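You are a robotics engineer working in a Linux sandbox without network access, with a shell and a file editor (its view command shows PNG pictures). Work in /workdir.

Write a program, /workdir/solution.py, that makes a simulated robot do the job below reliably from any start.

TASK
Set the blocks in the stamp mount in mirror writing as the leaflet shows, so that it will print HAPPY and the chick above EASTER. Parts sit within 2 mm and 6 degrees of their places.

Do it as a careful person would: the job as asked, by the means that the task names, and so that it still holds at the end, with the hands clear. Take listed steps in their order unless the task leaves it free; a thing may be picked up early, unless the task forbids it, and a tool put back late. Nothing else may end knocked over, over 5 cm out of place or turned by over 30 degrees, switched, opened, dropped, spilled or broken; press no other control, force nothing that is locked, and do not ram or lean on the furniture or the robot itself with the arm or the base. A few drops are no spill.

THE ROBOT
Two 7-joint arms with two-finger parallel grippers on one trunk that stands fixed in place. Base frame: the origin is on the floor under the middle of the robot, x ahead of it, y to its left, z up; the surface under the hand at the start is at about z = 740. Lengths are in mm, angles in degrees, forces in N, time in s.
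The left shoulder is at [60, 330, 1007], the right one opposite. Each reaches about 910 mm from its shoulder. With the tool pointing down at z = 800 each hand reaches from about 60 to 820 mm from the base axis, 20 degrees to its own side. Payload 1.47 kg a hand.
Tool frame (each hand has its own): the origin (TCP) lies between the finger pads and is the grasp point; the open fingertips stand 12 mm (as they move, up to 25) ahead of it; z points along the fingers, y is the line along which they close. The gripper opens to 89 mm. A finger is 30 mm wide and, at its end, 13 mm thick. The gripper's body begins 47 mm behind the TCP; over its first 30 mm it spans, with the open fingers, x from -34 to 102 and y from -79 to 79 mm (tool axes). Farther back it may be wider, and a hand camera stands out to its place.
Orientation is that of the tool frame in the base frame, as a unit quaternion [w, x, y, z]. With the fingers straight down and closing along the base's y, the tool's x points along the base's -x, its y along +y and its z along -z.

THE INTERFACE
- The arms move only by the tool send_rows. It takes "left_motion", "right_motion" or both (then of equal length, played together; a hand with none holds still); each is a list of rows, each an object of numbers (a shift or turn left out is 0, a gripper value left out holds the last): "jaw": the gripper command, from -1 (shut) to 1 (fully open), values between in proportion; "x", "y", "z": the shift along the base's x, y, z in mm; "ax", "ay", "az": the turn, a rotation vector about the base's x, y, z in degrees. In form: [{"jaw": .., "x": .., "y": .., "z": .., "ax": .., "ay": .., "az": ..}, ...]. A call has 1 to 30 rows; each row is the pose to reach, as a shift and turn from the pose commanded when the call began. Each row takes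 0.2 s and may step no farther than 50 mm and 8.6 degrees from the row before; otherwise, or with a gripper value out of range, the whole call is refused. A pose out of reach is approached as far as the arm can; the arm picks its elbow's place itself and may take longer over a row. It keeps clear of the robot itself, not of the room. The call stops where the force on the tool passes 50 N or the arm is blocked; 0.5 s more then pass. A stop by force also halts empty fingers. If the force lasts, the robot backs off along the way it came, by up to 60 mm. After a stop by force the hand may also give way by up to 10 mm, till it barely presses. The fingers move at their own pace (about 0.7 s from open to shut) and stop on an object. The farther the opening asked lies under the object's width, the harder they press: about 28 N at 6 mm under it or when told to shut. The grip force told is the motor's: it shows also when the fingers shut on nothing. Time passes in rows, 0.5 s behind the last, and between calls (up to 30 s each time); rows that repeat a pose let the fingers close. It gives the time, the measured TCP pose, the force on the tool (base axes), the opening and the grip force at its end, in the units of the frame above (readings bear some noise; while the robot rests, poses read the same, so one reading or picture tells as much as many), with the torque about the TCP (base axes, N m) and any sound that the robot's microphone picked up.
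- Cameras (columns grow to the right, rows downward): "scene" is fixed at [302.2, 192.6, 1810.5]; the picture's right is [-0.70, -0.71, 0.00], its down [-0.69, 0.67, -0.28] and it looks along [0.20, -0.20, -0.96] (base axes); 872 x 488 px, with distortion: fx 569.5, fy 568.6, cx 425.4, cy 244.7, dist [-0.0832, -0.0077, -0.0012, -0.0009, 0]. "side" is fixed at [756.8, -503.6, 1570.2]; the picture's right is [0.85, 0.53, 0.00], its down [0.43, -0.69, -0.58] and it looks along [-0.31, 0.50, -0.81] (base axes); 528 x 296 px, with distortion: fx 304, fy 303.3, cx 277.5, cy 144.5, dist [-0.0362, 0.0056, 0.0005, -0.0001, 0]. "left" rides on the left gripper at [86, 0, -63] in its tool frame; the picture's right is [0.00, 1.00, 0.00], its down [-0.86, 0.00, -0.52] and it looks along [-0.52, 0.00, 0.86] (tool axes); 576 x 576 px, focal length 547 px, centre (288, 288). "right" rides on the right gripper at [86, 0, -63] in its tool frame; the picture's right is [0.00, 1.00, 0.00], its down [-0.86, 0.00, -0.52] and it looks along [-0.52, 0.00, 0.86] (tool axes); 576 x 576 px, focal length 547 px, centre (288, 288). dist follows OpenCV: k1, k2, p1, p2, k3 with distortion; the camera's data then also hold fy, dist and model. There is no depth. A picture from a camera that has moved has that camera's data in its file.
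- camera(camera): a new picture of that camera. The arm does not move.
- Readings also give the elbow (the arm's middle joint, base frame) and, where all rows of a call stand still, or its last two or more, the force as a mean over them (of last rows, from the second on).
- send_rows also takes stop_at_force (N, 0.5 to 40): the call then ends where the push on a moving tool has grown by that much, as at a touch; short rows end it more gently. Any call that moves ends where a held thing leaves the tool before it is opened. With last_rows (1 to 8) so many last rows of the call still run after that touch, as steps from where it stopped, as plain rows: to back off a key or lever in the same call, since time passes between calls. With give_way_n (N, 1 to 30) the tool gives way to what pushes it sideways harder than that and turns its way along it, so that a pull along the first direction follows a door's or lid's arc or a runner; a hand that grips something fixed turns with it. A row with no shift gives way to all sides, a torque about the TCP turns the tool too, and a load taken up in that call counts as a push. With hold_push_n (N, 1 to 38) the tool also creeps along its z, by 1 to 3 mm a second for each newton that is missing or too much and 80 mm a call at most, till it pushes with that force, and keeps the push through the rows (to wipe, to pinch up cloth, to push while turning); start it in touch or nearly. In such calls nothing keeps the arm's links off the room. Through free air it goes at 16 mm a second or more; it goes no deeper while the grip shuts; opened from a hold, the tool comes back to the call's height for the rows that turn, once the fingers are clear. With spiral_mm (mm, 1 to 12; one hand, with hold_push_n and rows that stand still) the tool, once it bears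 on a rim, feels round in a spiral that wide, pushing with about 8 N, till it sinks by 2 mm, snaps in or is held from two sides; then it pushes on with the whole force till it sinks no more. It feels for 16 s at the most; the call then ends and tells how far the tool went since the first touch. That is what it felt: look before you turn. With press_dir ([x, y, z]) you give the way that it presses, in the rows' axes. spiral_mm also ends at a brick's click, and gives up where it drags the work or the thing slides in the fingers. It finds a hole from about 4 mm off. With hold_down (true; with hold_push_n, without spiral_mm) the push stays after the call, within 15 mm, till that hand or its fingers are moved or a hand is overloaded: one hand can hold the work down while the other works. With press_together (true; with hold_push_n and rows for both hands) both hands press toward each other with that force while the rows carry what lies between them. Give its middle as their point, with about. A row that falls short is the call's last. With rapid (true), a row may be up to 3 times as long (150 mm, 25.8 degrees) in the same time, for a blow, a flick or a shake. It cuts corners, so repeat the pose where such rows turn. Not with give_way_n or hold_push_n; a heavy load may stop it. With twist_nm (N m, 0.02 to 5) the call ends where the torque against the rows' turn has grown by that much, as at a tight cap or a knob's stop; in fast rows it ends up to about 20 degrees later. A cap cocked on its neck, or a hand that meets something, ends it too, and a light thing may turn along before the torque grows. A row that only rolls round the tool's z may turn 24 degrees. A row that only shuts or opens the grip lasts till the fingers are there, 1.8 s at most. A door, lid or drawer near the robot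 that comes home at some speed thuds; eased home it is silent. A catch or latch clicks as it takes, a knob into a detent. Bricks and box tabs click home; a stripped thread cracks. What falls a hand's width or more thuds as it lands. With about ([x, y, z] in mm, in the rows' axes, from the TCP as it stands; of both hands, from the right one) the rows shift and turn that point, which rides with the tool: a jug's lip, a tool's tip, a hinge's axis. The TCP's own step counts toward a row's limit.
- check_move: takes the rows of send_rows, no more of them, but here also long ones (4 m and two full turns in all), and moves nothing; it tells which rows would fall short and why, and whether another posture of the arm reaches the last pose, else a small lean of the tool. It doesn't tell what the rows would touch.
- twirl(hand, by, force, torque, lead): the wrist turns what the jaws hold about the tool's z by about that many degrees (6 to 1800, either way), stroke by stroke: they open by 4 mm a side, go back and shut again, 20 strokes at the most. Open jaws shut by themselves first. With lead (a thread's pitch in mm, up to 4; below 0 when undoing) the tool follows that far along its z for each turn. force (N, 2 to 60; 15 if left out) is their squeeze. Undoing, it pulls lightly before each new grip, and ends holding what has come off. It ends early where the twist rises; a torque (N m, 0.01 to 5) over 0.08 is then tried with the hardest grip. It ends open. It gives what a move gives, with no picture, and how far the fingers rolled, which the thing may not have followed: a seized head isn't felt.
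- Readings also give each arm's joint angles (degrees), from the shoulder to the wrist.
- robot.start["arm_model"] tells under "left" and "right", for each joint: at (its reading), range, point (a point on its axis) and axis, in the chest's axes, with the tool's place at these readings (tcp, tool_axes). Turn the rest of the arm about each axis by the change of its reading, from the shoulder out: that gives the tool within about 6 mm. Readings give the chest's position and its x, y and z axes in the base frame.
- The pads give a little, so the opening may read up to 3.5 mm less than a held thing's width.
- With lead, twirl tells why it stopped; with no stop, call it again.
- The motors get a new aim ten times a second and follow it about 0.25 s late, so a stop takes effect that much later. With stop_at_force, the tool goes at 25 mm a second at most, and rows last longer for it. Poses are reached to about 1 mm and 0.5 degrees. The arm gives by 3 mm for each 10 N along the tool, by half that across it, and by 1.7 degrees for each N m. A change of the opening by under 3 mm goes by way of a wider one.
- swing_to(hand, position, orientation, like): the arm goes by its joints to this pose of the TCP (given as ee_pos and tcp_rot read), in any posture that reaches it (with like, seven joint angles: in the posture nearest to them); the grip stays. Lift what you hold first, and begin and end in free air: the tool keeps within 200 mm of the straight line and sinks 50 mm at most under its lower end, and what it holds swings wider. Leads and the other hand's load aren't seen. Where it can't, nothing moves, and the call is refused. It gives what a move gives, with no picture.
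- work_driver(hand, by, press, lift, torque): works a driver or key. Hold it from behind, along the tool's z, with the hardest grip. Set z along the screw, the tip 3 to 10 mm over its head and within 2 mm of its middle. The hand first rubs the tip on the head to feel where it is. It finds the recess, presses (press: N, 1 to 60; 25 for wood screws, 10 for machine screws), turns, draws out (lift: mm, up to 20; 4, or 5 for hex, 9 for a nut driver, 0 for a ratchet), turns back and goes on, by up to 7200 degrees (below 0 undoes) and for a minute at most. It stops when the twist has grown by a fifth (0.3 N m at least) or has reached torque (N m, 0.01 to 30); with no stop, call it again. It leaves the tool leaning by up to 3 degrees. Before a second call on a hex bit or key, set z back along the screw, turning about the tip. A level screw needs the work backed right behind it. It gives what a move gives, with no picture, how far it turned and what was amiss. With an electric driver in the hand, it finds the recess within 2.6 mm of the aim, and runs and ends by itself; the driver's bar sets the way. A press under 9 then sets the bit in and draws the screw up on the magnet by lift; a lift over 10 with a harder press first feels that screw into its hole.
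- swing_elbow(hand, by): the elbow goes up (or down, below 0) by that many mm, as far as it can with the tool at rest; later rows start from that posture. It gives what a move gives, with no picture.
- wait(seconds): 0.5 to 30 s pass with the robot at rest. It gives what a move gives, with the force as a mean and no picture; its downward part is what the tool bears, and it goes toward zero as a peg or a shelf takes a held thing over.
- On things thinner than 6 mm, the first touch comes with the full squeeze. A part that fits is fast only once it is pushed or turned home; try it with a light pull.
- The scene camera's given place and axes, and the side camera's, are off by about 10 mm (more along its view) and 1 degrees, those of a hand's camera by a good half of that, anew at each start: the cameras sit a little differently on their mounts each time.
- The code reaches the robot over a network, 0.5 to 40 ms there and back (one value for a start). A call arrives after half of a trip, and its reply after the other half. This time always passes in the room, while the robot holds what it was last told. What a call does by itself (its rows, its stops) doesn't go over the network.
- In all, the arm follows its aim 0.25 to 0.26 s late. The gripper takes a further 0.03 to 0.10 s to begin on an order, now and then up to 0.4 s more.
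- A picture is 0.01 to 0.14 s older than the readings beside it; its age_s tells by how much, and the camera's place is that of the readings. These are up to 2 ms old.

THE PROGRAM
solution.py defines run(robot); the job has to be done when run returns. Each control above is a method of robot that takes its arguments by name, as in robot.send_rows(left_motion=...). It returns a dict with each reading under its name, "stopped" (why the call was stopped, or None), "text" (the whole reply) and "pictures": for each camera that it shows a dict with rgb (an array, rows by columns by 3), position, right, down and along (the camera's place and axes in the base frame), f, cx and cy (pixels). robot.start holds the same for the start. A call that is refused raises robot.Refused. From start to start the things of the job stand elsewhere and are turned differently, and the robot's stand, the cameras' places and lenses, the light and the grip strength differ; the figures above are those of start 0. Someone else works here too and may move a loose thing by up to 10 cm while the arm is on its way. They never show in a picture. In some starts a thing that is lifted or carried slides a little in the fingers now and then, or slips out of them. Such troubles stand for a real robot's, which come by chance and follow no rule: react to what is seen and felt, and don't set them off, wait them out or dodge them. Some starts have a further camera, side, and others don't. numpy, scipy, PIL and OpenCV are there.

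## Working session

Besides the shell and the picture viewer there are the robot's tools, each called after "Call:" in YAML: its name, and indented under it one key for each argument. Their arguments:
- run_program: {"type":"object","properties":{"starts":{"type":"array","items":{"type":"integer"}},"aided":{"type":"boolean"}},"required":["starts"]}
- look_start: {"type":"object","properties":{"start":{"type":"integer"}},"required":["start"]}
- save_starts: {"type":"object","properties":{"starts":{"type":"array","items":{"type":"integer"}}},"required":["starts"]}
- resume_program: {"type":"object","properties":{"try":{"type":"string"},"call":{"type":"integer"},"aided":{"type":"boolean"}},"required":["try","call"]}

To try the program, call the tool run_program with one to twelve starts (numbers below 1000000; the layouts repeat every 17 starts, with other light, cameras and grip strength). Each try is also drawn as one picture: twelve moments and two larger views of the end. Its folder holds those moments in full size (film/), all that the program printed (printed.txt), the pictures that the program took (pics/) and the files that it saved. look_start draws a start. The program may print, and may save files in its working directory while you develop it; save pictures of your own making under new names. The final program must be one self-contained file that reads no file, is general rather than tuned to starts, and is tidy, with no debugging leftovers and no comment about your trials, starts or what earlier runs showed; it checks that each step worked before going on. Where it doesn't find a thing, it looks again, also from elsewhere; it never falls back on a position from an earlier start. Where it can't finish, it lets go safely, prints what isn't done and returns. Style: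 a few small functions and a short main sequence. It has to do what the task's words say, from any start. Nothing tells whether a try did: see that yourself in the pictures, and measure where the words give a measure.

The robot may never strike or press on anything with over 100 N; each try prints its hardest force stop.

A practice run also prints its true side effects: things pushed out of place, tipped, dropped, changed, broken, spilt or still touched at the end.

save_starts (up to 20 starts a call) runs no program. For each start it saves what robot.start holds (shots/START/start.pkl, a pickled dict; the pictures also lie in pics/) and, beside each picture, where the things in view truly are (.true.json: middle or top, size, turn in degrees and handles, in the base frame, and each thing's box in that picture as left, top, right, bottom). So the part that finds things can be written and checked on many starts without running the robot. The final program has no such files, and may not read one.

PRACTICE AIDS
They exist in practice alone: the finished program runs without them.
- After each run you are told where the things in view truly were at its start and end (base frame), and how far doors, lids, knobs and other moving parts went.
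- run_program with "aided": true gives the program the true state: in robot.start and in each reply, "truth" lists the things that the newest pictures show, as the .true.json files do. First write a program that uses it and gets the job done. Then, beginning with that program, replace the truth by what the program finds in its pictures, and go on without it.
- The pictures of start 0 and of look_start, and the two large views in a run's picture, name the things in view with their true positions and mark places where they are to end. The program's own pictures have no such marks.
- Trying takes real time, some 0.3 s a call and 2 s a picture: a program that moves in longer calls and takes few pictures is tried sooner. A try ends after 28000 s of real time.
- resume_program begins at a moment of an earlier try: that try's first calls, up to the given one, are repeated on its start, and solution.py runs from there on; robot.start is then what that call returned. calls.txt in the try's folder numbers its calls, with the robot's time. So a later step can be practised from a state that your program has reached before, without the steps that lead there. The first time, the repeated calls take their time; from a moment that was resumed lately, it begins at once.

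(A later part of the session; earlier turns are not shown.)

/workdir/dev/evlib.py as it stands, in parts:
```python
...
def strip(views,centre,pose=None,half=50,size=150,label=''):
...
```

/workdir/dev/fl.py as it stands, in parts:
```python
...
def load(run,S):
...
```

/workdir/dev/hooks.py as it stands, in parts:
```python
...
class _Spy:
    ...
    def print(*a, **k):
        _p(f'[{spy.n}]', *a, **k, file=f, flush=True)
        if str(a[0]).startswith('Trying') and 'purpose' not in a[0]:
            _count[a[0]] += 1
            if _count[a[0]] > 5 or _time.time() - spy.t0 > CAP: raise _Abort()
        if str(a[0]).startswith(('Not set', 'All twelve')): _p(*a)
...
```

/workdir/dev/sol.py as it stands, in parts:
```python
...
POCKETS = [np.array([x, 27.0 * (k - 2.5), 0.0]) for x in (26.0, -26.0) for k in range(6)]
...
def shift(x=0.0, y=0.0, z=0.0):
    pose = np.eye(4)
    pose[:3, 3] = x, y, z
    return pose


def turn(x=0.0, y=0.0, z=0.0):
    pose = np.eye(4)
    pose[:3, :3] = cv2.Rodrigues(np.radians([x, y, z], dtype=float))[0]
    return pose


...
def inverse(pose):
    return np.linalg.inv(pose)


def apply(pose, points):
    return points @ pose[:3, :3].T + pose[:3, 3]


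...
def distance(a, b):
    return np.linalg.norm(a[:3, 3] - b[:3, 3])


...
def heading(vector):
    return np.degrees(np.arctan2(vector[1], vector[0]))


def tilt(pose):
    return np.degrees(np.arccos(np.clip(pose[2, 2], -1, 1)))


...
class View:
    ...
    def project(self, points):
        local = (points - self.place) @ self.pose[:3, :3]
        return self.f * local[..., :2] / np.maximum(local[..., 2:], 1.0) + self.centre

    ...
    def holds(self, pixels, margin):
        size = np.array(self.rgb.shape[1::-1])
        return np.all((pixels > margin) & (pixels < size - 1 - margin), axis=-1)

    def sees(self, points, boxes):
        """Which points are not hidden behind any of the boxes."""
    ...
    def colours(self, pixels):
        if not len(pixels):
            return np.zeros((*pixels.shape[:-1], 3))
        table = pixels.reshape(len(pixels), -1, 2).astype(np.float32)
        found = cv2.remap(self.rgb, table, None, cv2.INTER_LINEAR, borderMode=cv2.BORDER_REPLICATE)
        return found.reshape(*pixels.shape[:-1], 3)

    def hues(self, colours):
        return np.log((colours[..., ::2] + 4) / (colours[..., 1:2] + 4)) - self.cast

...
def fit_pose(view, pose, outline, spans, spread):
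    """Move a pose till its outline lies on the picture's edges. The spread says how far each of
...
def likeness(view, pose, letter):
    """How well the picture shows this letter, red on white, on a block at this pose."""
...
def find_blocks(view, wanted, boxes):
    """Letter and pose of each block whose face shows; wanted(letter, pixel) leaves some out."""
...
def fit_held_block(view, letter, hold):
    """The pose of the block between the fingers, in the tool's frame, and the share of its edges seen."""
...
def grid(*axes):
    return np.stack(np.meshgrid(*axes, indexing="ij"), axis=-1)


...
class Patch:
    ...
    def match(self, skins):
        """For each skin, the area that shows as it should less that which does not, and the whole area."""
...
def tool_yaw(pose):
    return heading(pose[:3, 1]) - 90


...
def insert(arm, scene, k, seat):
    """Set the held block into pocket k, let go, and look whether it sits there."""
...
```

```bash
cd /workdir && cat > dev/t49.py <<'EOF'
import sys,io,contextlib; sys.path.insert(0,'dev'); import sol as S, fl, numpy as np
np.set_printoptions(precision=1,suppress=True,linewidth=200)
F,get,m,cast=fl.load(sys.argv[1],S); print(m[:3,3])
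out=np.concatenate([S.STRIPE_OUTLINE,S.RIM_OUTLINE])
for n in list(F)[19:]:
    v=get(n,30)
    if S.distance(v.pose,m)>290 or not v.holds(v.project(m[:3,3]),-50): continue
    o=out[v.sees(S.apply(m,out[:,:3]),v.hand)]
    p,su=max((S.fit_pose(v,m@S.shift(0,y),lambda*_:o,(8,4,2,1.5),[2,2,.3,.01,.01,.5]) for y in (0,-3)),key=lambda f:f[1])
    print(n,fl.side(F[n]),(p-m)[:3,3],round(su,2))
EOF
python3 dev/t49.py runs/024_start49
cat > dev/ends.py <<'EOF'
import sys,glob; sys.path.insert(0,'dev'); import sol as S, fl, numpy as np, cv2
tiles=[]
for run in sorted(glob.glob(f'runs/{sys.argv[1]}_*')):
    F,get,m,cast=fl.load(run,S); best=None
    g=S.apply(m,S.grid(np.arange(66,-66,-0.5),np.arange(104,-104,-0.5),[17.5])[:,:,0])
    im=np.zeros((*g.shape[:2],3),np.float32); done=np.zeros(g.shape[:2],bool)
    for n in list(F)[::-1][:2]:
        v=get(n); px=v.project(g); ok=v.holds(px,1)&v.sees(g.reshape(-1,3),v.hand).reshape(done.shape)&~done
        im[ok]=v.colours(px)[ok]; done|=ok
    im=np.ascontiguousarray(im[...,::-1].astype(np.uint8)); cv2.putText(im,run.split('start')[1],(4,18),0,0.6,(0,0,0),2); tiles.append(im)
while len(tiles)%3: tiles.append(tiles[0]*0)
cv2.imwrite('v/a.png',np.vstack([np.hstack(tiles[i:i+3]) for i in range(0,len(tiles),3)]))
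EOF
python3 dev/ends.py 024
```

```text
[451.1 -75.7 785.6]
79 right [ 0.   0.8 -0.1] 0.85
82 right [ 0.1  1.1 -0.1] 0.8
91 right [ 0.6  0.7 -0.1] 0.97
102 right [ 0.1 -0.5 -0.1] 0.93
105 right [ 0.1 -0.8 -0.2] 1.0
112 right [-0.  -0.5 -0.3] 0.89
122 right [0.3 1.  0.1] 0.93
125 right [ 0.3 -2.5  0.1] 0.93
132 right [0.3 0.6 0.1] 0.95
143 right [0.4 0.5 0.1] 0.95
146 right [0.3 1.2 0.1] 0.97
154 right [0.4 1.  0.1] 0.97
164 right [0.5 0.8 0.3] 0.93
167 right [0.3 0.9 0.4] 0.99
176 right [0.3 0.9 0.3] 0.96
186 right [-0.2 -0.3  0. ] 0.84
189 right [-0.1 -0.7 -0. ] 0.83
197 right [-0.1 -0.2  0. ] 1.0
208 right [ 0.  -0.4 -0.3] 0.82
211 right [-0.  -0.7 -0.2] 0.88
220 right [-0.1 -0.5 -0.3] 0.99
233 left [ 1.1 -0.8  0.1] 0.96
236 left [ 0.9  0.5 -0.1] 0.86
243 left [1.2 0.7 0. ] 0.93
257 right [ 0.  -0.7 -0.2] 0.82
260 right [-0.3 -0.9 -0.1] 0.73
268 right [-0.  -0.4 -0.3] 0.9
282 left [ 1.1 -0.9  0.1] 0.9
285 left [ 0.9 -1.   0. ] 0.97
293 left [ 1.1 -0.8  0.3] 0.91
306 right [-0.  -1.7 -0.1] 0.86
309 right [-0.1 -0.8 -0.1] 0.68
319 right [-0.7 -2.8 -0. ] 0.89
333 left [ 0.4 -3.6  0.4] 0.92
336 left [-0.1 -3.7  0.1] 0.93
343 left [ 0.2 -3.5  0.5] 0.98
350 right [-0.5 -2.4 -0.1] 1.0
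353 right [-0.7 -2.5  0.1] 0.99
```

View /workdir/v/a.png

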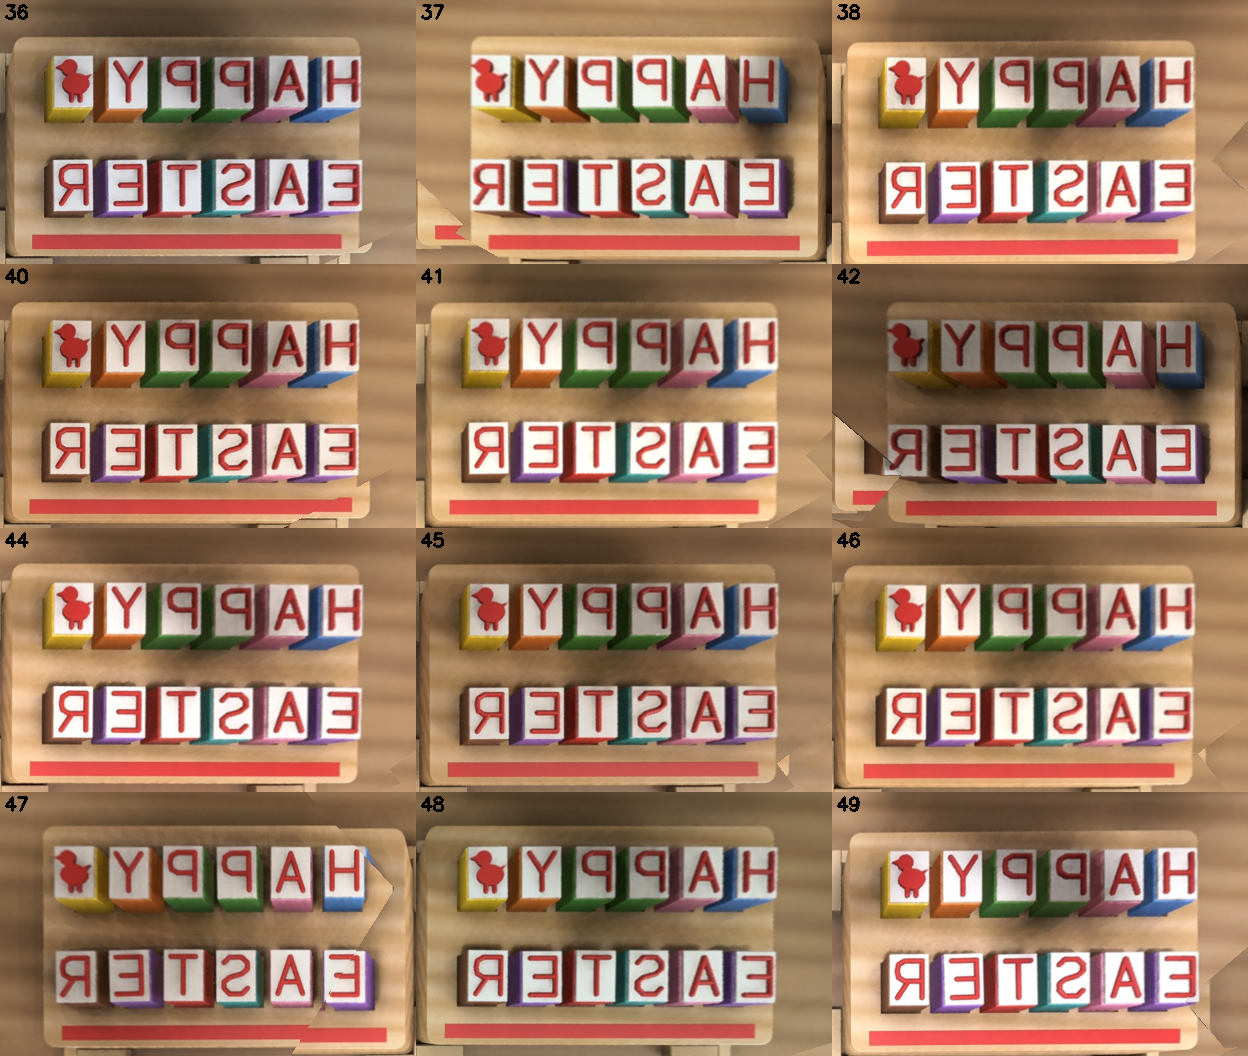

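```bash
cd /workdir && sed -n 305,320p runs/024_start49/calls.txt | tr '\n' ';'; echo; cat > dev/trail.py <<'EOF'
"""Where each block was seen over time in a final-build run (only changes are listed)."""
import sys,io,contextlib; sys.path.insert(0,'dev'); import sol as S, fl, numpy as np
np.set_printoptions(precision=0,suppress=True,linewidth=200)
run,letters=sys.argv[1],sys.argv[2:]
F,get,m,cast=fl.load(run,S); T={int(l.split()[0]):l.split()[1] for l in open(run+'/calls.txt')}
seen=[]
for n in list(F)[15:]:
    v=get(n)
    with contextlib.redirect_stdout(io.StringIO()): found=S.find_blocks(v,lambda l,p:l in letters,[])
    for l,p in found:
        if p[2,3]>815 or p[0,3]>m[0,3]+230: continue
        if not any(l==a and S.distance(p,b)<14 and abs(S.tilt(p)-S.tilt(b))<30 for a,b in seen):
            seen.append((l,p)); print(' ',run[-7:],n,T[n],l,p[:3,3],round(S.heading(p[:3,0])),'tilt',round(S.tilt(p)),flush=True)
EOF
(python3 dev/trail.py runs/024_start36 H; python3 dev/trail.py runs/024_start40 P chick; python3 dev/trail.py runs/024_start42 chick E) > v/t1.txt 2>&1 & (python3 dev/trail.py runs/024_start45 H; python3 dev/trail.py runs/024_start46 E; python3 dev/trail.py runs/024_start47 A) > v/t2.txt 2>&1; wait; cat v/t1.txt v/t2.txt
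```

```text
305 414.7 s wait;306 414.7 s camera;307 416.9 s send_rows;308 417.9 s wait;309 418.0 s camera;310 418.9 s send_rows;311 419.6 s send_rows;312 420.7 s send_rows;313 427.2 s send_rows;314 437.0 s send_rows;315 438.4 s send_rows;316 439.1 s send_rows;317 439.8 s send_rows;318 440.9 s wait;319 440.9 s camera;320 442.0 s send_rows;
  start36 64 85.7 H [ 359. -165.  762.] -177 tilt 0
  start36 79 108.6 H [ 345. -264.  763.] 2 tilt 0
  start36 99 133.3 H [ 477. -142.  788.] 90 tilt 0
  start40 56 73.9 P [241. 110. 761.] 168 tilt 0
  start40 56 73.9 chick [349.  77. 764.] 23 tilt 0
  start40 56 73.9 P [ 533. -246.  763.] -136 tilt 0
  start40 151 197.8 P [427. -89. 788.] -90 tilt 0
  start40 176 231.2 P [426. -63. 789.] -90 tilt 0
  start40 216 289.0 chick [407.  50. 764.] 21 tilt 0
  start40 232 313.9 chick [411. 105. 764.] 0 tilt 0
  start40 249 333.1 chick [428.  -8. 788.] -90 tilt 0
  start42 55 77.9 chick [697.  73. 760.] -60 tilt 0
  start42 63 89.2 E [ 481. -108.  761.] -164 tilt 0
  start42 66 92.7 E [ 532. -300.  761.] -144 tilt 0
  start42 200 272.8 chick [571. 207. 761.] -90 tilt 0
  start42 217 290.6 chick [527.  93. 787.] -90 tilt 0
  start42 240 318.9 E [474. -43. 787.] -89 tilt 0
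  start42 329 451.9 E [ 406. -104.  761.] -163 tilt 0
  start42 351 481.2 E [474.  67. 787.] -90 tilt 0
  start45 65 88.2 H [ 723. -301.  759.] 169 tilt 0
  start45 82 113.4 H [ 705. -348.  763.] -10 tilt 0
  start45 96 137.5 H [ 643. -227.  762.] 131 tilt 0
  start45 117 165.7 H [577. -91. 787.] 90 tilt 0
  start46 66 89.2 E [ 523. -284.  762.] 118 tilt 0
  start46 66 89.2 E [ 658. -218.  762.] 7 tilt 0
  start46 219 307.0 E [ 524. -202.  762.] 28 tilt 0
  start46 239 331.5 E [525. -92. 787.] -90 tilt 0
  start46 335 480.0 E [536. 148. 764.] -60 tilt 0
  start46 352 498.2 E [525.  15. 788.] -90 tilt 0
  start47 56 79.0 A [544. 131. 762.] 34 tilt 0
  start47 59 81.6 A [586. 377. 761.] -39 tilt 0
  start47 104 149.8 A [581. 438. 762.] -31 tilt 0
  start47 125 178.7 A [476.  32. 789.] -91 tilt 0
  start47 251 357.0 A [487.  49. 775.] -91 tilt 0
  start47 280 391.5 A [425.  32. 788.] -89 tilt 3
```

Call:
run_program:
  starts: [50,51,52,56,60,1234,8642,31415,77777,271828,500003,999999]

```text
start 50: the program ran to its end; ended at 532 s after 377 calls; force stops 0; side effects: none; picture: runs/025_start50/film.png
truly, at the start (base frame, mm): letter block middle [510.0, -395.0, 764.0], turned 171.0 degrees; letter block middle [493.0, 222.0, 764.0], turned -169.0 degrees; letter block middle [597.0, -395.0, 764.0], turned -180.0 degrees; letter block middle [451.0, 92.0, 764.0], turned 88.0 degrees; letter block middle [477.0, -317.0, 764.0], turned 123.0 degrees; chick picture block middle [641.0, -231.0, 764.0], turned 74.0 degrees; letter block middle [717.0, -211.0, 764.0], turned 89.0 degrees; letter block middle [686.0, -26.0, 764.0], turned -138.0 degrees; letter block middle [452.0, -123.0, 764.0], turned 128.0 degrees; letter block middle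 [724.0, -110.0, 764.0], turned -68.0 degrees; letter block middle [664.0, -281.0, 764.0], turned 14.0 degrees; letter block middle [660.0, 27.0, 764.0], turned 69.0 degrees; stamp mount middle [550.0, -75.0, 767.0], turned -90.0 degrees; stamp parts board middle [580.0, -75.0, 748.0], turned -90.0 degrees
truly, at the end (base frame, mm): letter block middle [577.0, -143.0, 789.0], turned -90.0 degrees; letter block middle [577.0, -115.0, 789.0], turned -89.0 degrees; letter block middle [577.0, -88.0, 789.0], turned -89.0 degrees; letter block middle [577.0, -61.0, 789.0], turned -89.0 degrees; letter block middle [577.0, -34.0, 789.0], turned -91.0 degrees; chick picture block middle [577.0, -7.0, 789.0], turned -90.0 degrees; letter block middle [525.0, -142.0, 789.0], turned -90.0 degrees; letter block middle [525.0, -115.0, 789.0], turned -90.0 degrees; letter block middle [525.0, -88.0, 789.0], turned 90.0 degrees; letter block middle [525.0, -61.0, 789.0], turned -90.0 degrees; letter block middle [525.0, -34.0, 789.0], turned -90.0 degrees; letter block middle [525.0, -7.0, 789.0], turned -90.0 degrees; blue t-shirt middle [510.0, -788.0, 763.0]
Trying again, as H is not between the fingers.
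All twelve blocks are set.

start 51: the program ran to its end; ended at 526 s after 375 calls; force stops 0; side effects: none; picture: runs/025_start51/film.png
truly, at the start (base frame, mm): letter block middle [649.0, 40.0, 764.0], turned 15.0 degrees; letter block middle [651.0, 197.0, 764.0], turned -146.0 degrees; letter block middle [382.0, 21.0, 764.0], turned 82.0 degrees; letter block middle [603.0, 363.0, 764.0], turned -49.0 degrees; letter block middle [601.0, 39.0, 764.0], turned -28.0 degrees; chick picture block middle [540.0, -102.0, 764.0], turned -92.0 degrees; letter block middle [346.0, -100.0, 756.0], turned 169.0 degrees; letter block middle [501.0, 224.0, 764.0], turned -60.0 degrees; letter block middle [618.0, -172.0, 764.0], turned 17.0 degrees; letter block middle [394.0, 68.0, 764.0], turned 51.0 degrees; letter block middle [665.0, -297.0, 764.0], turned 117.0 degrees; letter block middle [692.0, 216.0, 764.0], turned -4.0 degrees; stamp mount middle [500.0, 25.0, 767.0], turned -90.0 degrees; stamp parts board middle [530.0, 25.0, 748.0], turned -90.0 degrees; stamp leaflet middle [837.0, -69.0, 873.0], turned -93.0 degrees
truly, at the end (base frame, mm): letter block middle [527.0, -43.0, 789.0], turned -90.0 degrees; letter block middle [475.0, -16.0, 789.0], turned -89.0 degrees; letter block middle [527.0, 39.0, 789.0], turned -90.0 degrees; letter block middle [527.0, 11.0, 789.0], turned -90.0 degrees; letter block middle [527.0, 65.0, 789.0], turned -89.0 degrees; chick picture block middle [527.0, 93.0, 789.0], turned -90.0 degrees; letter block middle [475.0, 65.0, 789.0], turned -90.0 degrees; letter block middle [527.0, -16.0, 789.0], turned -90.0 degrees; letter block middle [475.0, 11.0, 789.0], turned -90.0 degrees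; letter block middle [475.0, 39.0, 789.0], turned -90.0 degrees; letter block middle [475.0, -43.0, 789.0], turned -90.0 degrees; letter block middle [475.0, 92.0, 789.0], turned -89.0 degrees; blue t-shirt middle [460.0, -688.0, 763.0]
Trying again, as H is not between the fingers.
Trying again, as E slipped out of the fingers.
All twelve blocks are set.

start 52: the program ran to its end; ended at 450 s after 340 calls; force stops 0; side effects: none; picture: runs/025_start52/film.png
truly, at the start (base frame, mm): letter block middle [598.0, -83.0, 764.0], turned -63.0 degrees; letter block middle [414.0, 387.0, 764.0], turned -168.0 degrees; letter block middle [403.0, 0.0, 764.0], turned 166.0 degrees; letter block middle [634.0, 157.0, 764.0], turned -21.0 degrees; letter block middle [593.0, -23.0, 764.0], turned 12.0 degrees; chick picture block middle [616.0, 26.0, 764.0], turned -166.0 degrees; letter block middle [368.0, 80.0, 764.0], turned 12.0 degrees; letter block middle [471.0, 345.0, 764.0], turned 86.0 degrees; letter block middle [409.0, -82.0, 764.0], turned -95.0 degrees; letter block middle [550.0, 330.0, 764.0], turned -76.0 degrees; letter block middle [463.0, -117.0, 764.0], turned -137.0 degrees; letter block middle [438.0, 296.0, 764.0], turned 109.0 degrees; stamp mount middle [500.0, 75.0, 767.0], turned -90.0 degrees; stamp parts board middle [530.0, 75.0, 748.0], turned -90.0 degrees
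truly, at the end (base frame, mm): letter block middle [527.0, 8.0, 789.0], turned 90.0 degrees; letter block middle [475.0, 35.0, 789.0], turned -90.0 degrees; letter block middle [527.0, 89.0, 789.0], turned -89.0 degrees; letter block middle [527.0, 62.0, 789.0], turned -90.0 degrees; letter block middle [527.0, 116.0, 789.0], turned -89.0 degrees; chick picture block middle [527.0, 142.0, 789.0], turned -89.0 degrees; letter block middle [475.0, 115.0, 789.0], turned -90.0 degrees; letter block middle [527.0, 34.0, 789.0], turned -90.0 degrees; letter block middle [475.0, 62.0, 789.0], turned 90.0 degrees; letter block middle [475.0, 89.0, 789.0], turned -90.0 degrees; letter block middle [475.0, 8.0, 789.0], turned -89.0 degrees; letter block middle [475.0, 142.0, 789.0], turned -89.0 degrees; blue t-shirt middle [461.0, -638.0, 763.0]; checked napkin middle [665.0, -601.0, 755.0]
All twelve blocks are set.

start 56: the program ran to its end; ended at 497 s after 358 calls; force stops 0; side effects: none; picture: runs/025_start56/film.png
truly, at the start (base frame, mm): letter block middle [471.0, -326.0, 764.0], turned -87.0 degrees; letter block middle [583.0, 89.0, 764.0], turned -6.0 degrees; letter block middle [575.0, -81.0, 764.0], turned 79.0 degrees; letter block middle [269.0, -11.0, 764.0], turned -178.0 degrees; letter block middle [480.0, -285.0, 764.0], turned -22.0 degrees; chick picture block middle [566.0, -167.0, 764.0], turned 51.0 degrees; letter block middle [541.0, -337.0, 764.0], turned 123.0 degrees; letter block middle [369.0, 108.0, 764.0], turned 120.0 degrees; letter block middle [585.0, -260.0, 764.0], turned -165.0 degrees; letter block middle [440.0, 320.0, 764.0], turned 3.0 degrees; letter block middle [508.0, -134.0, 764.0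], turned 152.0 degrees; letter block middle [262.0, 303.0, 764.0], turned 176.0 degrees; stamp mount middle [400.0, -25.0, 767.0], turned -90.0 degrees; stamp parts board middle [430.0, -25.0, 748.0], turned -90.0 degrees
truly, at the end (base frame, mm): letter block middle [427.0, -92.0, 789.0], turned 90.0 degrees; letter block middle [427.0, -66.0, 789.0], turned -90.0 degrees; letter block middle [427.0, -39.0, 789.0], turned -90.0 degrees; letter block middle [427.0, -11.0, 789.0], turned -90.0 degrees; letter block middle [427.0, 15.0, 789.0], turned -90.0 degrees; chick picture block middle [427.0, 43.0, 789.0], turned -90.0 degrees; letter block middle [375.0, -93.0, 789.0], turned -90.0 degrees; letter block middle [375.0, -66.0, 789.0], turned -90.0 degrees; letter block middle [375.0, -38.0, 789.0], turned 90.0 degrees; letter block middle [375.0, -11.0, 789.0], turned -91.0 degrees; letter block middle [375.0, 16.0, 789.0], turned -90.0 degrees; letter block middle [375.0, 43.0, 789.0], turned -90.0 degrees; blue t-shirt middle [361.0, -738.0, 763.0]; checked napkin middle [565.0, -701.0, 755.0]
All twelve blocks are set.

start 60: the program ran to its end; ended at 591 s after 389 calls; force stops 0; side effects: none; picture: runs/025_start60/film.png
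truly, at the start (base frame, mm): letter block middle [406.0, -118.0, 764.0], turned 94.0 degrees; letter block middle [406.0, 154.0, 764.0], turned -149.0 degrees; letter block middle [639.0, -189.0, 764.0], turned 154.0 degrees; letter block middle [370.0, 81.0, 764.0], turned 32.0 degrees; letter block middle [545.0, -347.0, 764.0], turned 155.0 degrees; chick picture block middle [591.0, -32.0, 764.0], turned 69.0 degrees; letter block middle [640.0, -149.0, 764.0], turned 89.0 degrees; letter block middle [502.0, 104.0, 764.0], turned 48.0 degrees; letter block middle [485.0, -318.0, 764.0], turned -112.0 degrees; letter block middle [671.0, 124.0, 764.0], turned 0.0 degrees; letter block middle [463.0, -367.0, 764.0], turned 113.0 degrees; letter block middle [403.0, 278.0, 764.0], turned -179.0 degrees; stamp mount middle [500.0, -25.0, 767.0], turned -90.0 degrees; stamp parts board middle [530.0, -25.0, 748.0], turned -90.0 degrees
truly, at the end (base frame, mm): letter block middle [528.0, -92.0, 789.0], turned -89.0 degrees; letter block middle [528.0, -65.0, 789.0], turned -90.0 degrees; letter block middle [527.0, -11.0, 789.0], turned -89.0 degrees; letter block middle [528.0, -38.0, 789.0], turned -90.0 degrees; letter block middle [527.0, 16.0, 789.0], turned -90.0 degrees; chick picture block middle [527.0, 43.0, 789.0], turned -90.0 degrees; letter block middle [476.0, 15.0, 789.0], turned -89.0 degrees; letter block middle [476.0, -65.0, 789.0], turned -90.0 degrees; letter block middle [476.0, -38.0, 789.0], turned 90.0 degrees; letter block middle [476.0, -12.0, 789.0], turned -90.0 degrees; letter block middle [476.0, -93.0, 789.0], turned -90.0 degrees; letter block middle [476.0, 43.0, 789.0], turned -89.0 degrees; blue t-shirt middle [461.0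, -738.0, 763.0]
All twelve blocks are set.

start 1234: the program ran to its end; ended at 489 s after 357 calls; force stops 0; side effects: none; picture: runs/025_start1234/film.png
truly, at the start (base frame, mm): letter block middle [368.0, 19.0, 764.0], turned 16.0 degrees; letter block middle [392.0, 103.0, 764.0], turned -130.0 degrees; letter block middle [591.0, -331.0, 764.0], turned -1.0 degrees; letter block middle [626.0, 41.0, 764.0], turned -120.0 degrees; letter block middle [383.0, -311.0, 764.0], turned -156.0 degrees; chick picture block middle [393.0, -51.0, 764.0], turned 11.0 degrees; letter block middle [516.0, -424.0, 764.0], turned 141.0 degrees; letter block middle [427.0, 228.0, 764.0], turned 162.0 degrees; letter block middle [688.0, -307.0, 764.0], turned -29.0 degrees; letter block middle [367.0, 247.0, 764.0], turned -40.0 degrees; letter block middle [531.0, -205.0, 764.0], turned -63.0 degrees; letter block middle [507.0, 259.0, 764.0], turned -57.0 degrees; stamp mount middle [500.0, -75.0, 767.0], turned -90.0 degrees; stamp parts board middle [530.0, -75.0, 748.0], turned -90.0 degrees
truly, at the end (base frame, mm): letter block middle [527.0, -143.0, 789.0], turned 90.0 degrees; letter block middle [475.0, -116.0, 789.0], turned -90.0 degrees; letter block middle [527.0, -89.0, 789.0], turned -89.0 degrees; letter block middle [527.0, -62.0, 789.0], turned -89.0 degrees; letter block middle [527.0, -34.0, 789.0], turned -90.0 degrees; chick picture block middle [527.0, -7.0, 789.0], turned -90.0 degrees; letter block middle [475.0, -142.0, 789.0], turned -89.0 degrees; letter block middle [527.0, -115.0, 789.0], turned -90.0 degrees; letter block middle [475.0, -88.0, 789.0], turned 91.0 degrees; letter block middle [475.0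, -61.0, 789.0], turned -90.0 degrees; letter block middle [475.0, -34.0, 789.0], turned -89.0 degrees; letter block middle [475.0, -8.0, 789.0], turned -91.0 degrees; blue t-shirt middle [461.0, -788.0, 763.0]
All twelve blocks are set.

start 8642: the program ran to its end; ended at 526 s after 375 calls; force stops 0; side effects: none; picture: runs/025_start8642/film.png
truly, at the start (base frame, mm): letter block middle [536.0, -151.0, 764.0], turned 37.0 degrees; letter block middle [534.0, 263.0, 764.0], turned 91.0 degrees; letter block middle [532.0, -247.0, 764.0], turned -134.0 degrees; letter block middle [242.0, 110.0, 756.0], turned 168.0 degrees; letter block middle [383.0, -200.0, 764.0], turned -62.0 degrees; chick picture block middle [349.0, 77.0, 764.0], turned 23.0 degrees; letter block middle [564.0, -29.0, 764.0], turned -92.0 degrees; letter block middle [274.0, 57.0, 764.0], turned -138.0 degrees; letter block middle [244.0, -78.0, 759.0], turned 106.0 degrees; letter block middle [543.0, 43.0, 764.0], turned 4.0 degrees; letter block middle [592.0, -170.0, 764.0], turned -1.0 degrees; letter block middle [276.0, -178.0, 764.0], turned -175.0 degrees; stamp mount middle [400.0, -75.0, 767.0], turned -90.0 degrees; stamp parts board middle [430.0, -75.0, 748.0], turned -90.0 degrees; stamp leaflet middle [744.0, -116.0, 873.0], turned -93.0 degrees
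truly, at the end (base frame, mm): letter block middle [427.0, -142.0, 789.0], turned 90.0 degrees; letter block middle [427.0, -116.0, 789.0], turned -90.0 degrees; letter block middle [427.0, -89.0, 789.0], turned -90.0 degrees; letter block middle [427.0, -61.0, 789.0], turned -90.0 degrees; letter block middle [427.0, -34.0, 789.0], turned -90.0 degrees; chick picture block middle [427.0, -8.0, 789.0], turned -90.0 degrees; letter block middle [375.0, -143.0, 789.0], turned -90.0 degrees; letter block middle [375.0, -116.0, 789.0], turned -90.0 degrees; letter block middle [375.0, -89.0, 789.0], turned -90.0 degrees; letter block middle [375.0, -61.0, 789.0], turned -90.0 degrees; letter block middle [376.0, -35.0, 789.0], turned -90.0 degrees; letter block middle [375.0, -8.0, 789.0], turned -90.0 degrees; blue t-shirt middle [361.0, -788.0, 763.0]; stamp mount middle [400.0, -75.0, 767.0], turned -90.0 degrees
Trying again, as chick is not held as it should be.
All twelve blocks are set.

start 31415: the program ran to its end; ended at 518 s after 355 calls; force stops 0; side effects: none; picture: runs/025_start31415/film.png
truly, at the start (base frame, mm): letter block middle [510.0, -395.0, 764.0], turned 171.0 degrees; letter block middle [493.0, 222.0, 764.0], turned -169.0 degrees; letter block middle [597.0, -395.0, 764.0], turned -179.0 degrees; letter block middle [451.0, 92.0, 764.0], turned 88.0 degrees; letter block middle [477.0, -317.0, 764.0], turned 123.0 degrees; chick picture block middle [641.0, -231.0, 764.0], turned 74.0 degrees; letter block middle [717.0, -211.0, 764.0], turned 89.0 degrees; letter block middle [686.0, -26.0, 764.0], turned -138.0 degrees; letter block middle [452.0, -123.0, 764.0], turned 128.0 degrees; letter block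 middle [724.0, -110.0, 764.0], turned -68.0 degrees; letter block middle [664.0, -281.0, 764.0], turned 14.0 degrees; letter block middle [660.0, 27.0, 764.0], turned 69.0 degrees; stamp mount middle [550.0, -75.0, 767.0], turned -90.0 degrees; stamp parts board middle [580.0, -75.0, 748.0], turned -90.0 degrees
truly, at the end (base frame, mm): letter block middle [577.0, -141.0, 789.0], turned -90.0 degrees; letter block middle [577.0, -115.0, 789.0], turned -90.0 degrees; letter block middle [577.0, -88.0, 789.0], turned -89.0 degrees; letter block middle [577.0, -61.0, 789.0], turned -90.0 degrees; letter block middle [577.0, -34.0, 789.0], turned -90.0 degrees; chick picture block middle [577.0, -6.0, 789.0], turned -90.0 degrees; letter block middle [525.0, -142.0, 789.0], turned -90.0 degrees; letter block middle [525.0, -114.0, 789.0], turned -90.0 degrees; letter block middle [525.0, -88.0, 789.0], turned 90.0 degrees; letter block middle [525.0, -60.0, 789.0], turned -90.0 degrees; letter block middle [524.0, -33.0, 789.0], turned -90.0 degrees; letter block middle [525.0, -7.0, 789.0], turned -89.0 degrees; blue t-shirt middle [511.0, -788.0, 763.0]
All twelve blocks are set.

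start 77777: the program ran to its end; ended at 495 s after 371 calls; force stops 0; side effects: none; picture: runs/025_start77777/film.png
truly, at the start (base frame, mm): letter block middle [358.0, -166.0, 764.0], turned 2.0 degrees; letter block middle [564.0, 218.0, 764.0], turned -7.0 degrees; letter block middle [519.0, -365.0, 764.0], turned -59.0 degrees; letter block middle [631.0, 37.0, 764.0], turned 168.0 degrees; letter block middle [542.0, -104.0, 764.0], turned 128.0 degrees; chick picture block middle [502.0, 262.0, 764.0], turned 66.0 degrees; letter block middle [552.0, -281.0, 764.0], turned -90.0 degrees; letter block middle [421.0, 63.0, 764.0], turned -88.0 degrees; letter block middle [328.0, -368.0, 764.0], turned 9.0 degrees; letter block middle [470.0, 73.0, 764.0], turned -100.0 degrees; letter block middle [601.0, -342.0, 764.0], turned -70.0 degrees; letter block middle [610.0, -93.0, 764.0], turned -82.0 degrees; stamp mount middle [450.0, -75.0, 767.0], turned -90.0 degrees; stamp parts board middle [480.0, -75.0, 748.0], turned -90.0 degrees
truly, at the end (base frame, mm): letter block middle [477.0, -142.0, 789.0], turned -90.0 degrees; letter block middle [477.0, -115.0, 789.0], turned -90.0 degrees; letter block middle [477.0, -88.0, 789.0], turned -91.0 degrees; letter block middle [477.0, -61.0, 789.0], turned -91.0 degrees; letter block middle [477.0, -34.0, 789.0], turned -90.0 degrees; chick picture block middle [477.0, -7.0, 789.0], turned -90.0 degrees; letter block middle [425.0, -34.0, 789.0], turned -90.0 degrees; letter block middle [425.0, -116.0, 789.0], turned -90.0 degrees; letter block middle [425.0, -88.0, 789.0], turned -91.0 degrees; letter block middle [425.0, -61.0, 789.0], turned -90.0 degrees; letter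 block middle [425.0, -142.0, 789.0], turned -90.0 degrees; letter block middle [425.0, -7.0, 789.0], turned -91.0 degrees; blue t-shirt middle [411.0, -788.0, 763.0]
Trying again, as P is not between the fingers.
All twelve blocks are set.

start 271828: the program ran to its end; ended at 461 s after 342 calls; force stops 0; side effects: none; picture: runs/025_start271828/film.png
truly, at the start (base frame, mm): letter block middle [579.0, -160.0, 764.0], turned 97.0 degrees; letter block middle [472.0, 229.0, 764.0], turned 172.0 degrees; letter block middle [340.0, -22.0, 764.0], turned -95.0 degrees; letter block middle [333.0, 21.0, 764.0], turned 115.0 degrees; letter block middle [532.0, -408.0, 764.0], turned -99.0 degrees; chick picture block middle [600.0, -215.0, 764.0], turned -2.0 degrees; letter block middle [584.0, -366.0, 764.0], turned -42.0 degrees; letter block middle [332.0, -112.0, 764.0], turned 131.0 degrees; letter block middle [431.0, -392.0, 764.0], turned -108.0 degrees; letter block middle [342.0, 202.0, 764.0], turned 150.0 degrees; letter block middle [445.0, -281.0, 764.0], turned -10.0 degrees; letter block middle [592.0, 152.0, 764.0], turned 180.0 degrees; stamp mount middle [450.0, -75.0, 767.0], turned -90.0 degrees; stamp parts board middle [480.0, -75.0, 748.0], turned -90.0 degrees
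truly, at the end (base frame, mm): letter block middle [478.0, -142.0, 789.0], turned 91.0 degrees; letter block middle [425.0, -115.0, 789.0], turned -89.0 degrees; letter block middle [477.0, -61.0, 789.0], turned -88.0 degrees; letter block middle [477.0, -89.0, 789.0], turned -89.0 degrees; letter block middle [477.0, -34.0, 789.0], turned -89.0 degrees; chick picture block middle [477.0, -8.0, 789.0], turned -90.0 degrees; letter block middle [426.0, -142.0, 789.0], turned -90.0 degrees; letter block middle [477.0, -116.0, 789.0], turned -90.0 degrees; letter block middle [425.0, -88.0, 789.0], turned 90.0 degrees; letter block middle [425.0, -62.0, 789.0], turned -89.0 degrees; letter block middle [425.0, -34.0, 789.0], turned -90.0 degrees; letter block middle [425.0, -7.0, 789.0], turned -90.0 degrees; blue t-shirt middle [411.0, -788.0, 763.0]
All twelve blocks are set.

start 500003: the program ran to its end; ended at 495 s after 365 calls; force stops 0; side effects: none; picture: runs/025_start500003/film.png
truly, at the start (base frame, mm): letter block middle [510.0, -395.0, 764.0], turned 171.0 degrees; letter block middle [493.0, 222.0, 764.0], turned -169.0 degrees; letter block middle [597.0, -395.0, 764.0], turned -179.0 degrees; letter block middle [451.0, 92.0, 764.0], turned 88.0 degrees; letter block middle [477.0, -317.0, 764.0], turned 123.0 degrees; chick picture block middle [641.0, -231.0, 764.0], turned 74.0 degrees; letter block middle [717.0, -211.0, 764.0], turned 89.0 degrees; letter block middle [686.0, -26.0, 764.0], turned -138.0 degrees; letter block middle [452.0, -123.0, 764.0], turned 128.0 degrees; letter block middle [724.0, -110.0, 764.0], turned -68.0 degrees; letter block middle [664.0, -281.0, 764.0], turned 14.0 degrees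; letter block middle [660.0, 27.0, 764.0], turned 69.0 degrees; stamp mount middle [550.0, -75.0, 767.0], turned -90.0 degrees; stamp parts board middle [580.0, -75.0, 748.0], turned -90.0 degrees
truly, at the end (base frame, mm): letter block middle [577.0, -142.0, 789.0], turned 90.0 degrees; letter block middle [577.0, -115.0, 789.0], turned -90.0 degrees; letter block middle [577.0, -88.0, 789.0], turned -89.0 degrees; letter block middle [577.0, -61.0, 789.0], turned -89.0 degrees; letter block middle [577.0, -34.0, 789.0], turned -90.0 degrees; chick picture block middle [577.0, -7.0, 789.0], turned -90.0 degrees; letter block middle [525.0, -142.0, 789.0], turned -90.0 degrees; letter block middle [525.0, -115.0, 789.0], turned -90.0 degrees; letter block middle [525.0, -88.0, 789.0], turned 90.0 degrees; letter block middle [525.0, -61.0, 789.0], turned -90.0 degrees; letter block middle [525.0, -34.0, 789.0], turned -89.0 degrees; letter block middle [525.0, -7.0, 789.0], turned -89.0 degrees; blue t-shirt middle [511.0, -788.0, 763.0]
Trying again, as T is not between the fingers.
All twelve blocks are set.

start 999999: the program ran to its end; ended at 645 s after 464 calls; force stops 0; side effects: none; picture: runs/025_start999999/film.png
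truly, at the start (base frame, mm): letter block middle [437.0, -292.0, 764.0], turned 86.0 degrees; letter block middle [582.0, 325.0, 764.0], turned -98.0 degrees; letter block middle [381.0, -255.0, 764.0], turned -36.0 degrees; letter block middle [464.0, 374.0, 764.0], turned 136.0 degrees; letter block middle [497.0, -172.0, 764.0], turned -37.0 degrees; chick picture block middle [693.0, 73.0, 764.0], turned -60.0 degrees; letter block middle [532.0, -301.0, 764.0], turned -144.0 degrees; letter block middle [382.0, 169.0, 764.0], turned -165.0 degrees; letter block middle [386.0, -88.0, 764.0], turned -178.0 degrees; letter block middle [470.0, 176.0, 764.0], turned -170.0 degrees; letter block middle [481.0, -109.0, 764.0], turned -164.0 degrees; letter block middle [560.0, -143.0, 764.0], turned -59.0 degrees; stamp mount middle [500.0, 25.0, 767.0], turned -90.0 degrees; stamp parts board middle [530.0, 25.0, 748.0], turned -90.0 degrees
truly, at the end (base frame, mm): letter block middle [527.0, -42.0, 789.0], turned -90.0 degrees; letter block middle [527.0, -16.0, 789.0], turned -90.0 degrees; letter block middle [527.0, 12.0, 789.0], turned -91.0 degrees; letter block middle [527.0, 39.0, 789.0], turned -90.0 degrees; letter block middle [527.0, 66.0, 789.0], turned -90.0 degrees; chick picture block middle [527.0, 92.0, 789.0], turned -90.0 degrees; letter block middle [475.0, -42.0, 789.0], turned -90.0 degrees; letter block middle [475.0, -15.0, 789.0], turned -90.0 degrees; letter block middle [475.0, 12.0, 789.0], turned 91.0 degrees; letter block middle [475.0, 39.0, 789.0], turned -90.0 degrees; letter block middle [475.0, 66.0, 789.0], turned -90.0 degrees; letter block middle [475.0, 93.0, 789.0], turned -90.0 degrees; blue t-shirt middle [460.0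, -688.0, 763.0]
Trying again, as P slipped out of the fingers.
Trying again, as chick is not held as it should be.
Trying again, as chick is not held as it should be.
Trying again, as chick is not held as it should be.
Trying again, as chick is not held as it should be.
Trying again, as chick is not held as it should be.
All twelve blocks are set.
```

```bash
cd /workdir && cat > dev/t_ch.py <<'EOF'
import sys,io,contextlib,pickle; sys.path.insert(0,'dev'); import sol as S, fl, numpy as np, cv2
np.set_printoptions(precision=1,suppress=True,linewidth=200)
tiles=[]; cases=[]
for run in sys.argv[1:]:
    F,get,m,cast=fl.load(run,S); seat=S.apply(m,S.POCKETS[5])
    for n in list(F)[19:]:
        p=fl.json.load(open(F[n][:-4]+'.json')); v=get(n,21)
        if np.linalg.norm((v.tool[:3,3]-seat)[:2])>14: continue
        best=None
        for yaw in (-90,90):
            hold=S.inverse(v.tool)@S.shift(*v.tool[:2,3],v.tool[2,3]-28.3)@S.turn(z=-90)
            hold[1,3]=0
            with contextlib.redirect_stdout(io.StringIO()): h,su=S.fit_held_block(v,'chick',hold)
            best=(h,su); break
        lk=S.likeness(v,v.tool@h,'chick'); col=v.colours(v.project(S.apply(v.tool@h,S.FACE_GRID)))
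        print(run[-6:],n,fl.side(F[n]),v.tool[:3,3]-seat,round(S.tool_yaw(v.tool)),h[:3,3],'support',round(su,2),'like',round(lk,2),'white',round(np.mean(v.hues(col)@[-1,1]>0.2),2))
        im=v.rgb.copy(); cv2.polylines(im,[np.round(v.project(S.apply(v.tool@h,S.FACE_CORNERS))).astype(np.int32)],True,(0,255,255),1)
        t=np.ascontiguousarray(cv2.getRectSubPix(im,(200,200),tuple(map(float,v.project(S.apply(v.tool,np.array([0,0,20.]))))))[...,::-1].astype(np.uint8))
        cv2.putText(t,f'{run[-4:]} {n}',(2,14),0,0.5,(255,255,255),1); tiles.append(t)
while len(tiles)%7: tiles.append(tiles[0]*0)
cv2.imwrite('v/a.png',np.vstack([np.hstack(tiles[i:i+7]) for i in range(0,len(tiles),7)]))
EOF
python3 dev/t_ch.py runs/025_start999999 runs/025_start8642 runs/024_start42
```

```text
999999 206 left [ 3.4  1.5 73.2] -270 [-0.1  0.5 28.3] support 0.59 like 0.84 white 0.41
999999 209 left [ 0.9  1.7 43.7] -270 [-0.1  0.4 28.3] support 0.5 like 0.85 white 0.41
999999 227 left [ 1.9  1.6 74. ] -270 [ 0.7  0.5 28.3] support 0.63 like 0.88 white 0.43
999999 230 left [ 0.3  2.7 45.4] 90 [ 0.2  0.5 32.1] support 0.49 like 0.87 white 0.42
999999 248 left [-0.1  5.3 73.7] -270 [ 0.9  0.5 29.7] support 0.66 like 0.85 white 0.42
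999999 251 left [ 0.2  3.1 46.2] -270 [ 2.3  0.4 28.3] support 0.64 like 0.88 white 0.4
999999 269 left [ 0.3  2.9 73.9] 90 [ 1.5  0.5 28.3] support 0.58 like 0.87 white 0.41
999999 272 left [ 0.   3.1 45. ] -270 [ 1.5  0.4 28.3] support 0.55 like 0.87 white 0.39
999999 290 left [ 1.2  3.9 75.2] 90 [ 1.4  0.4 28.3] support 0.66 like 0.86 white 0.41
999999 307 left [ 1.9  3.5 72.7] 90 [ 1.8  0.4 28.3] support 0.6 like 0.88 white 0.4
999999 310 left [ 0.4  3.1 45.7] 89 [ 2.   0.5 28.3] support 0.6 like 0.89 white 0.4
999999 317 left [ 0.7  3.7 74.7] 89 [-2.5  0.3 28.3] support 0.11 like 0.0 white 0.0
rt8642 199 left [-0.9  4.4 73.4] -90 [-5.5 -0.9 28.3] support 0.68 like 0.58 white 0.43
rt8642 216 left [ 0.   3.3 73.3] -90 [-5.3 -0.7 28.3] support 0.66 like 0.59 white 0.42
rt8642 219 left [ 0.5  3.7 43.8] -90 [-5.3 -0.7 28.3] support 0.66 like 0.59 white 0.41
rt8642 227 left [-0.9  3.6 72.7] -90 [-8.1 -0.  33.3] support 0.26 like 0.0 white 0.46
tart42 187 left [-2.1  2.4 75.9] 90 [ 3.1 -0.3 28.3] support 0.62 like 0.89 white 0.45
tart42 190 left [-0.3  2.6 44.7] 90 [ 3.  -0.4 28.3] support 0.59 like 0.89 white 0.44
tart42 207 left [-0.4  5.5 74.6] 90 [ 4.  -0.2 28.3] support 0.65 like 0.9 white 0.45
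tart42 210 left [-0.4  3.9 44.9] 89 [ 3.9 -0.3 28.3] support 0.6 like 0.89 white 0.44
tart42 217 left [ 0.9  2.6 74.8] 90 [-2.8 -0.3 28.3] support 0.12 like 0.0 white 0.0
```

View /workdir/v/a.png

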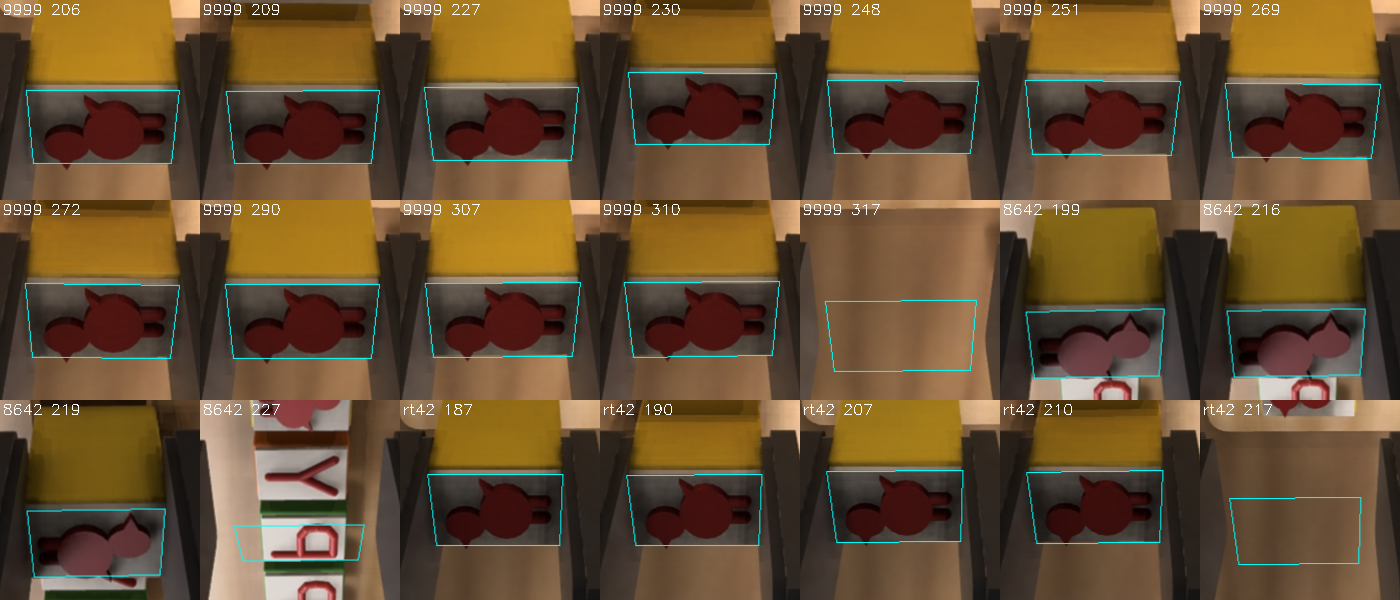

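```bash
cd /workdir && cat > dev/t_hs.py <<'EOF'
import glob,re,numpy as np,collections
rows=[]
for f in sorted(glob.glob('runs/0*/debug.txt')):
    if int(f[5:8])<10: continue
    L=None
    for line in open(f):
        m=re.match(r'\[\d+\] (\w+) (\d+|None) (left|right) ',line)
        if m: L=m.group(1)
        m=re.match(r'\[(\d+)\]\s+hold .* ([\d.]+) (-?[\d.]+)$',line.strip())
        if m: rows.append((f[5:-10],int(m.group(1)),L,float(m.group(2)),float(m.group(3)),line.strip()[-110:]))
print(len(rows))
for L in sorted({r[2] for r in rows}):
    a=np.array([r[3:5] for r in rows if r[2]==L]); print(L,len(a),np.percentile(a[:,0],[0,2,10,50]).round(2),np.percentile(a[:,1],[0,2,10,50]).round(2))
for r in rows:
    if r[3]<0.6 or r[4]<0.65: print(*r)
EOF
python3 dev/t_hs.py
```

```text
829
A 141 [0.34 0.72 0.76 0.83] [0.   0.81 0.86 0.9 ]
E 131 [0.66 0.68 0.72 0.8 ] [0.76 0.78 0.85 0.91]
H 78 [0.71 0.76 0.78 0.84] [0.79 0.81 0.83 0.88]
P 148 [0.65 0.68 0.72 0.8 ] [0.73 0.73 0.83 0.92]
R 55 [0.62 0.69 0.72 0.81] [0.72 0.75 0.8  0.88]
S 67 [0.69 0.71 0.77 0.83] [0.82 0.83 0.87 0.91]
T 67 [0.67 0.72 0.73 0.79] [0.78 0.79 0.85 0.9 ]
Y 130 [0.55 0.59 0.65 0.78] [0.66 0.77 0.83 0.9 ]
chick 12 [0.55 0.55 0.55 0.67] [0.79 0.79 0.81 0.87]
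012_start6 213 Y 0.59 0.88 [213]    hold [ 2.55  0.29 27.55] slid [ 0.12 -0.07  0.  ] [-0.    0.   -0.51] 0.59 0.88
012_start9 228 Y 0.55 0.87 [228]    hold [ 1.92  0.08 30.05] slid [-0.02  0.07 -0.  ] [ 0.    0.   -0.14] 0.55 0.87
014_start13 239 Y 0.58 0.77 [239]    hold [ 1.69  0.17 28.94] slid [-0.52 -0.06  0.68] [ 0.46  5.09 -0.03] 0.58 0.77
017_start4 599 A 0.34 0.0 [599]    hold [-13.31   0.38  39.26] slid [-15.01   0.38  10.09] [  0.11 -24.36   0.08] 0.34 0.0
018_start1006 199 Y 0.58 0.89 [199]    hold [ 2.64 -0.   28.69] slid [-0.   -0.02  0.  ] [ 0.   -0.   -0.09] 0.58 0.89
022_start20 271 chick 0.55 0.87 [271]    hold [ 3.   -0.12 27.33] slid [ 0.07 -0.05 -0.  ] [-0.    0.   -0.07] 0.55 0.87
022_start20 291 chick 0.59 0.87 [291]    hold [ 2.11 -0.08 27.94] slid [ 0.1 -0.   0. ] [ 0.    0.   -0.47] 0.59 0.87
023_start28 299 chick 0.55 0.9 [299]    hold [ 3.11 -0.02 27.99] slid [0.17 0.13 0.  ] [ 0.   0.  -0.7] 0.55 0.9
```

```bash
cd /workdir && cat > dev/t_ss.py <<'EOF'
import glob,re,numpy as np,collections
rows=[]
for f in sorted(glob.glob('runs/0*/debug.txt')):
    if int(f[5:8])<10: continue
    for line in open(f):
        m=re.match(r'\[(\d+)\]\s+seated (\S+) ([\d.]+) \[([^\]]*)\] ([\d.]+) (-?[\d.]+)$',line.strip())
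        if m: rows.append((f[5:-10],int(m.group(1)),m.group(2).replace('*','chick'),float(m.group(3)),float(m.group(6)),m.group(4),m.group(5)))
print(len(rows))
for L in sorted({r[2] for r in rows}):
    a=np.array([r[3:5] for r in rows if r[2]==L]); print(L,len(a),np.percentile(a[:,0],[0,2,10,50]).round(2),np.percentile(a[:,1],[0,2,10,50]).round(2))
for r in rows:
    if r[3]<0.72 or r[4]<0.78: print(*r)
EOF
python3 dev/t_ss.py
```

```text
693
A 118 [0.76 0.83 0.85 0.96] [0.95 0.96 0.97 0.98]
E 110 [0.86 0.86 0.9  0.98] [0.94 0.94 0.96 0.97]
H 62 [0.88 0.88 0.92 0.98] [0.94 0.94 0.96 0.98]
P 123 [0.89 0.89 0.95 0.99] [0.96 0.96 0.97 0.98]
R 51 [0.89 0.9  0.93 0.97] [0.95 0.96 0.96 0.97]
S 56 [0.82 0.86 0.9  0.98] [0.93 0.94 0.95 0.97]
T 55 [0.86 0.86 0.95 0.98] [0.94 0.95 0.96 0.98]
Y 60 [0.85 0.87 0.92 0.98] [0.94 0.96 0.97 0.98]
chick 58 [0.79 0.79 0.85 0.94] [0.93 0.94 0.95 0.97]
```

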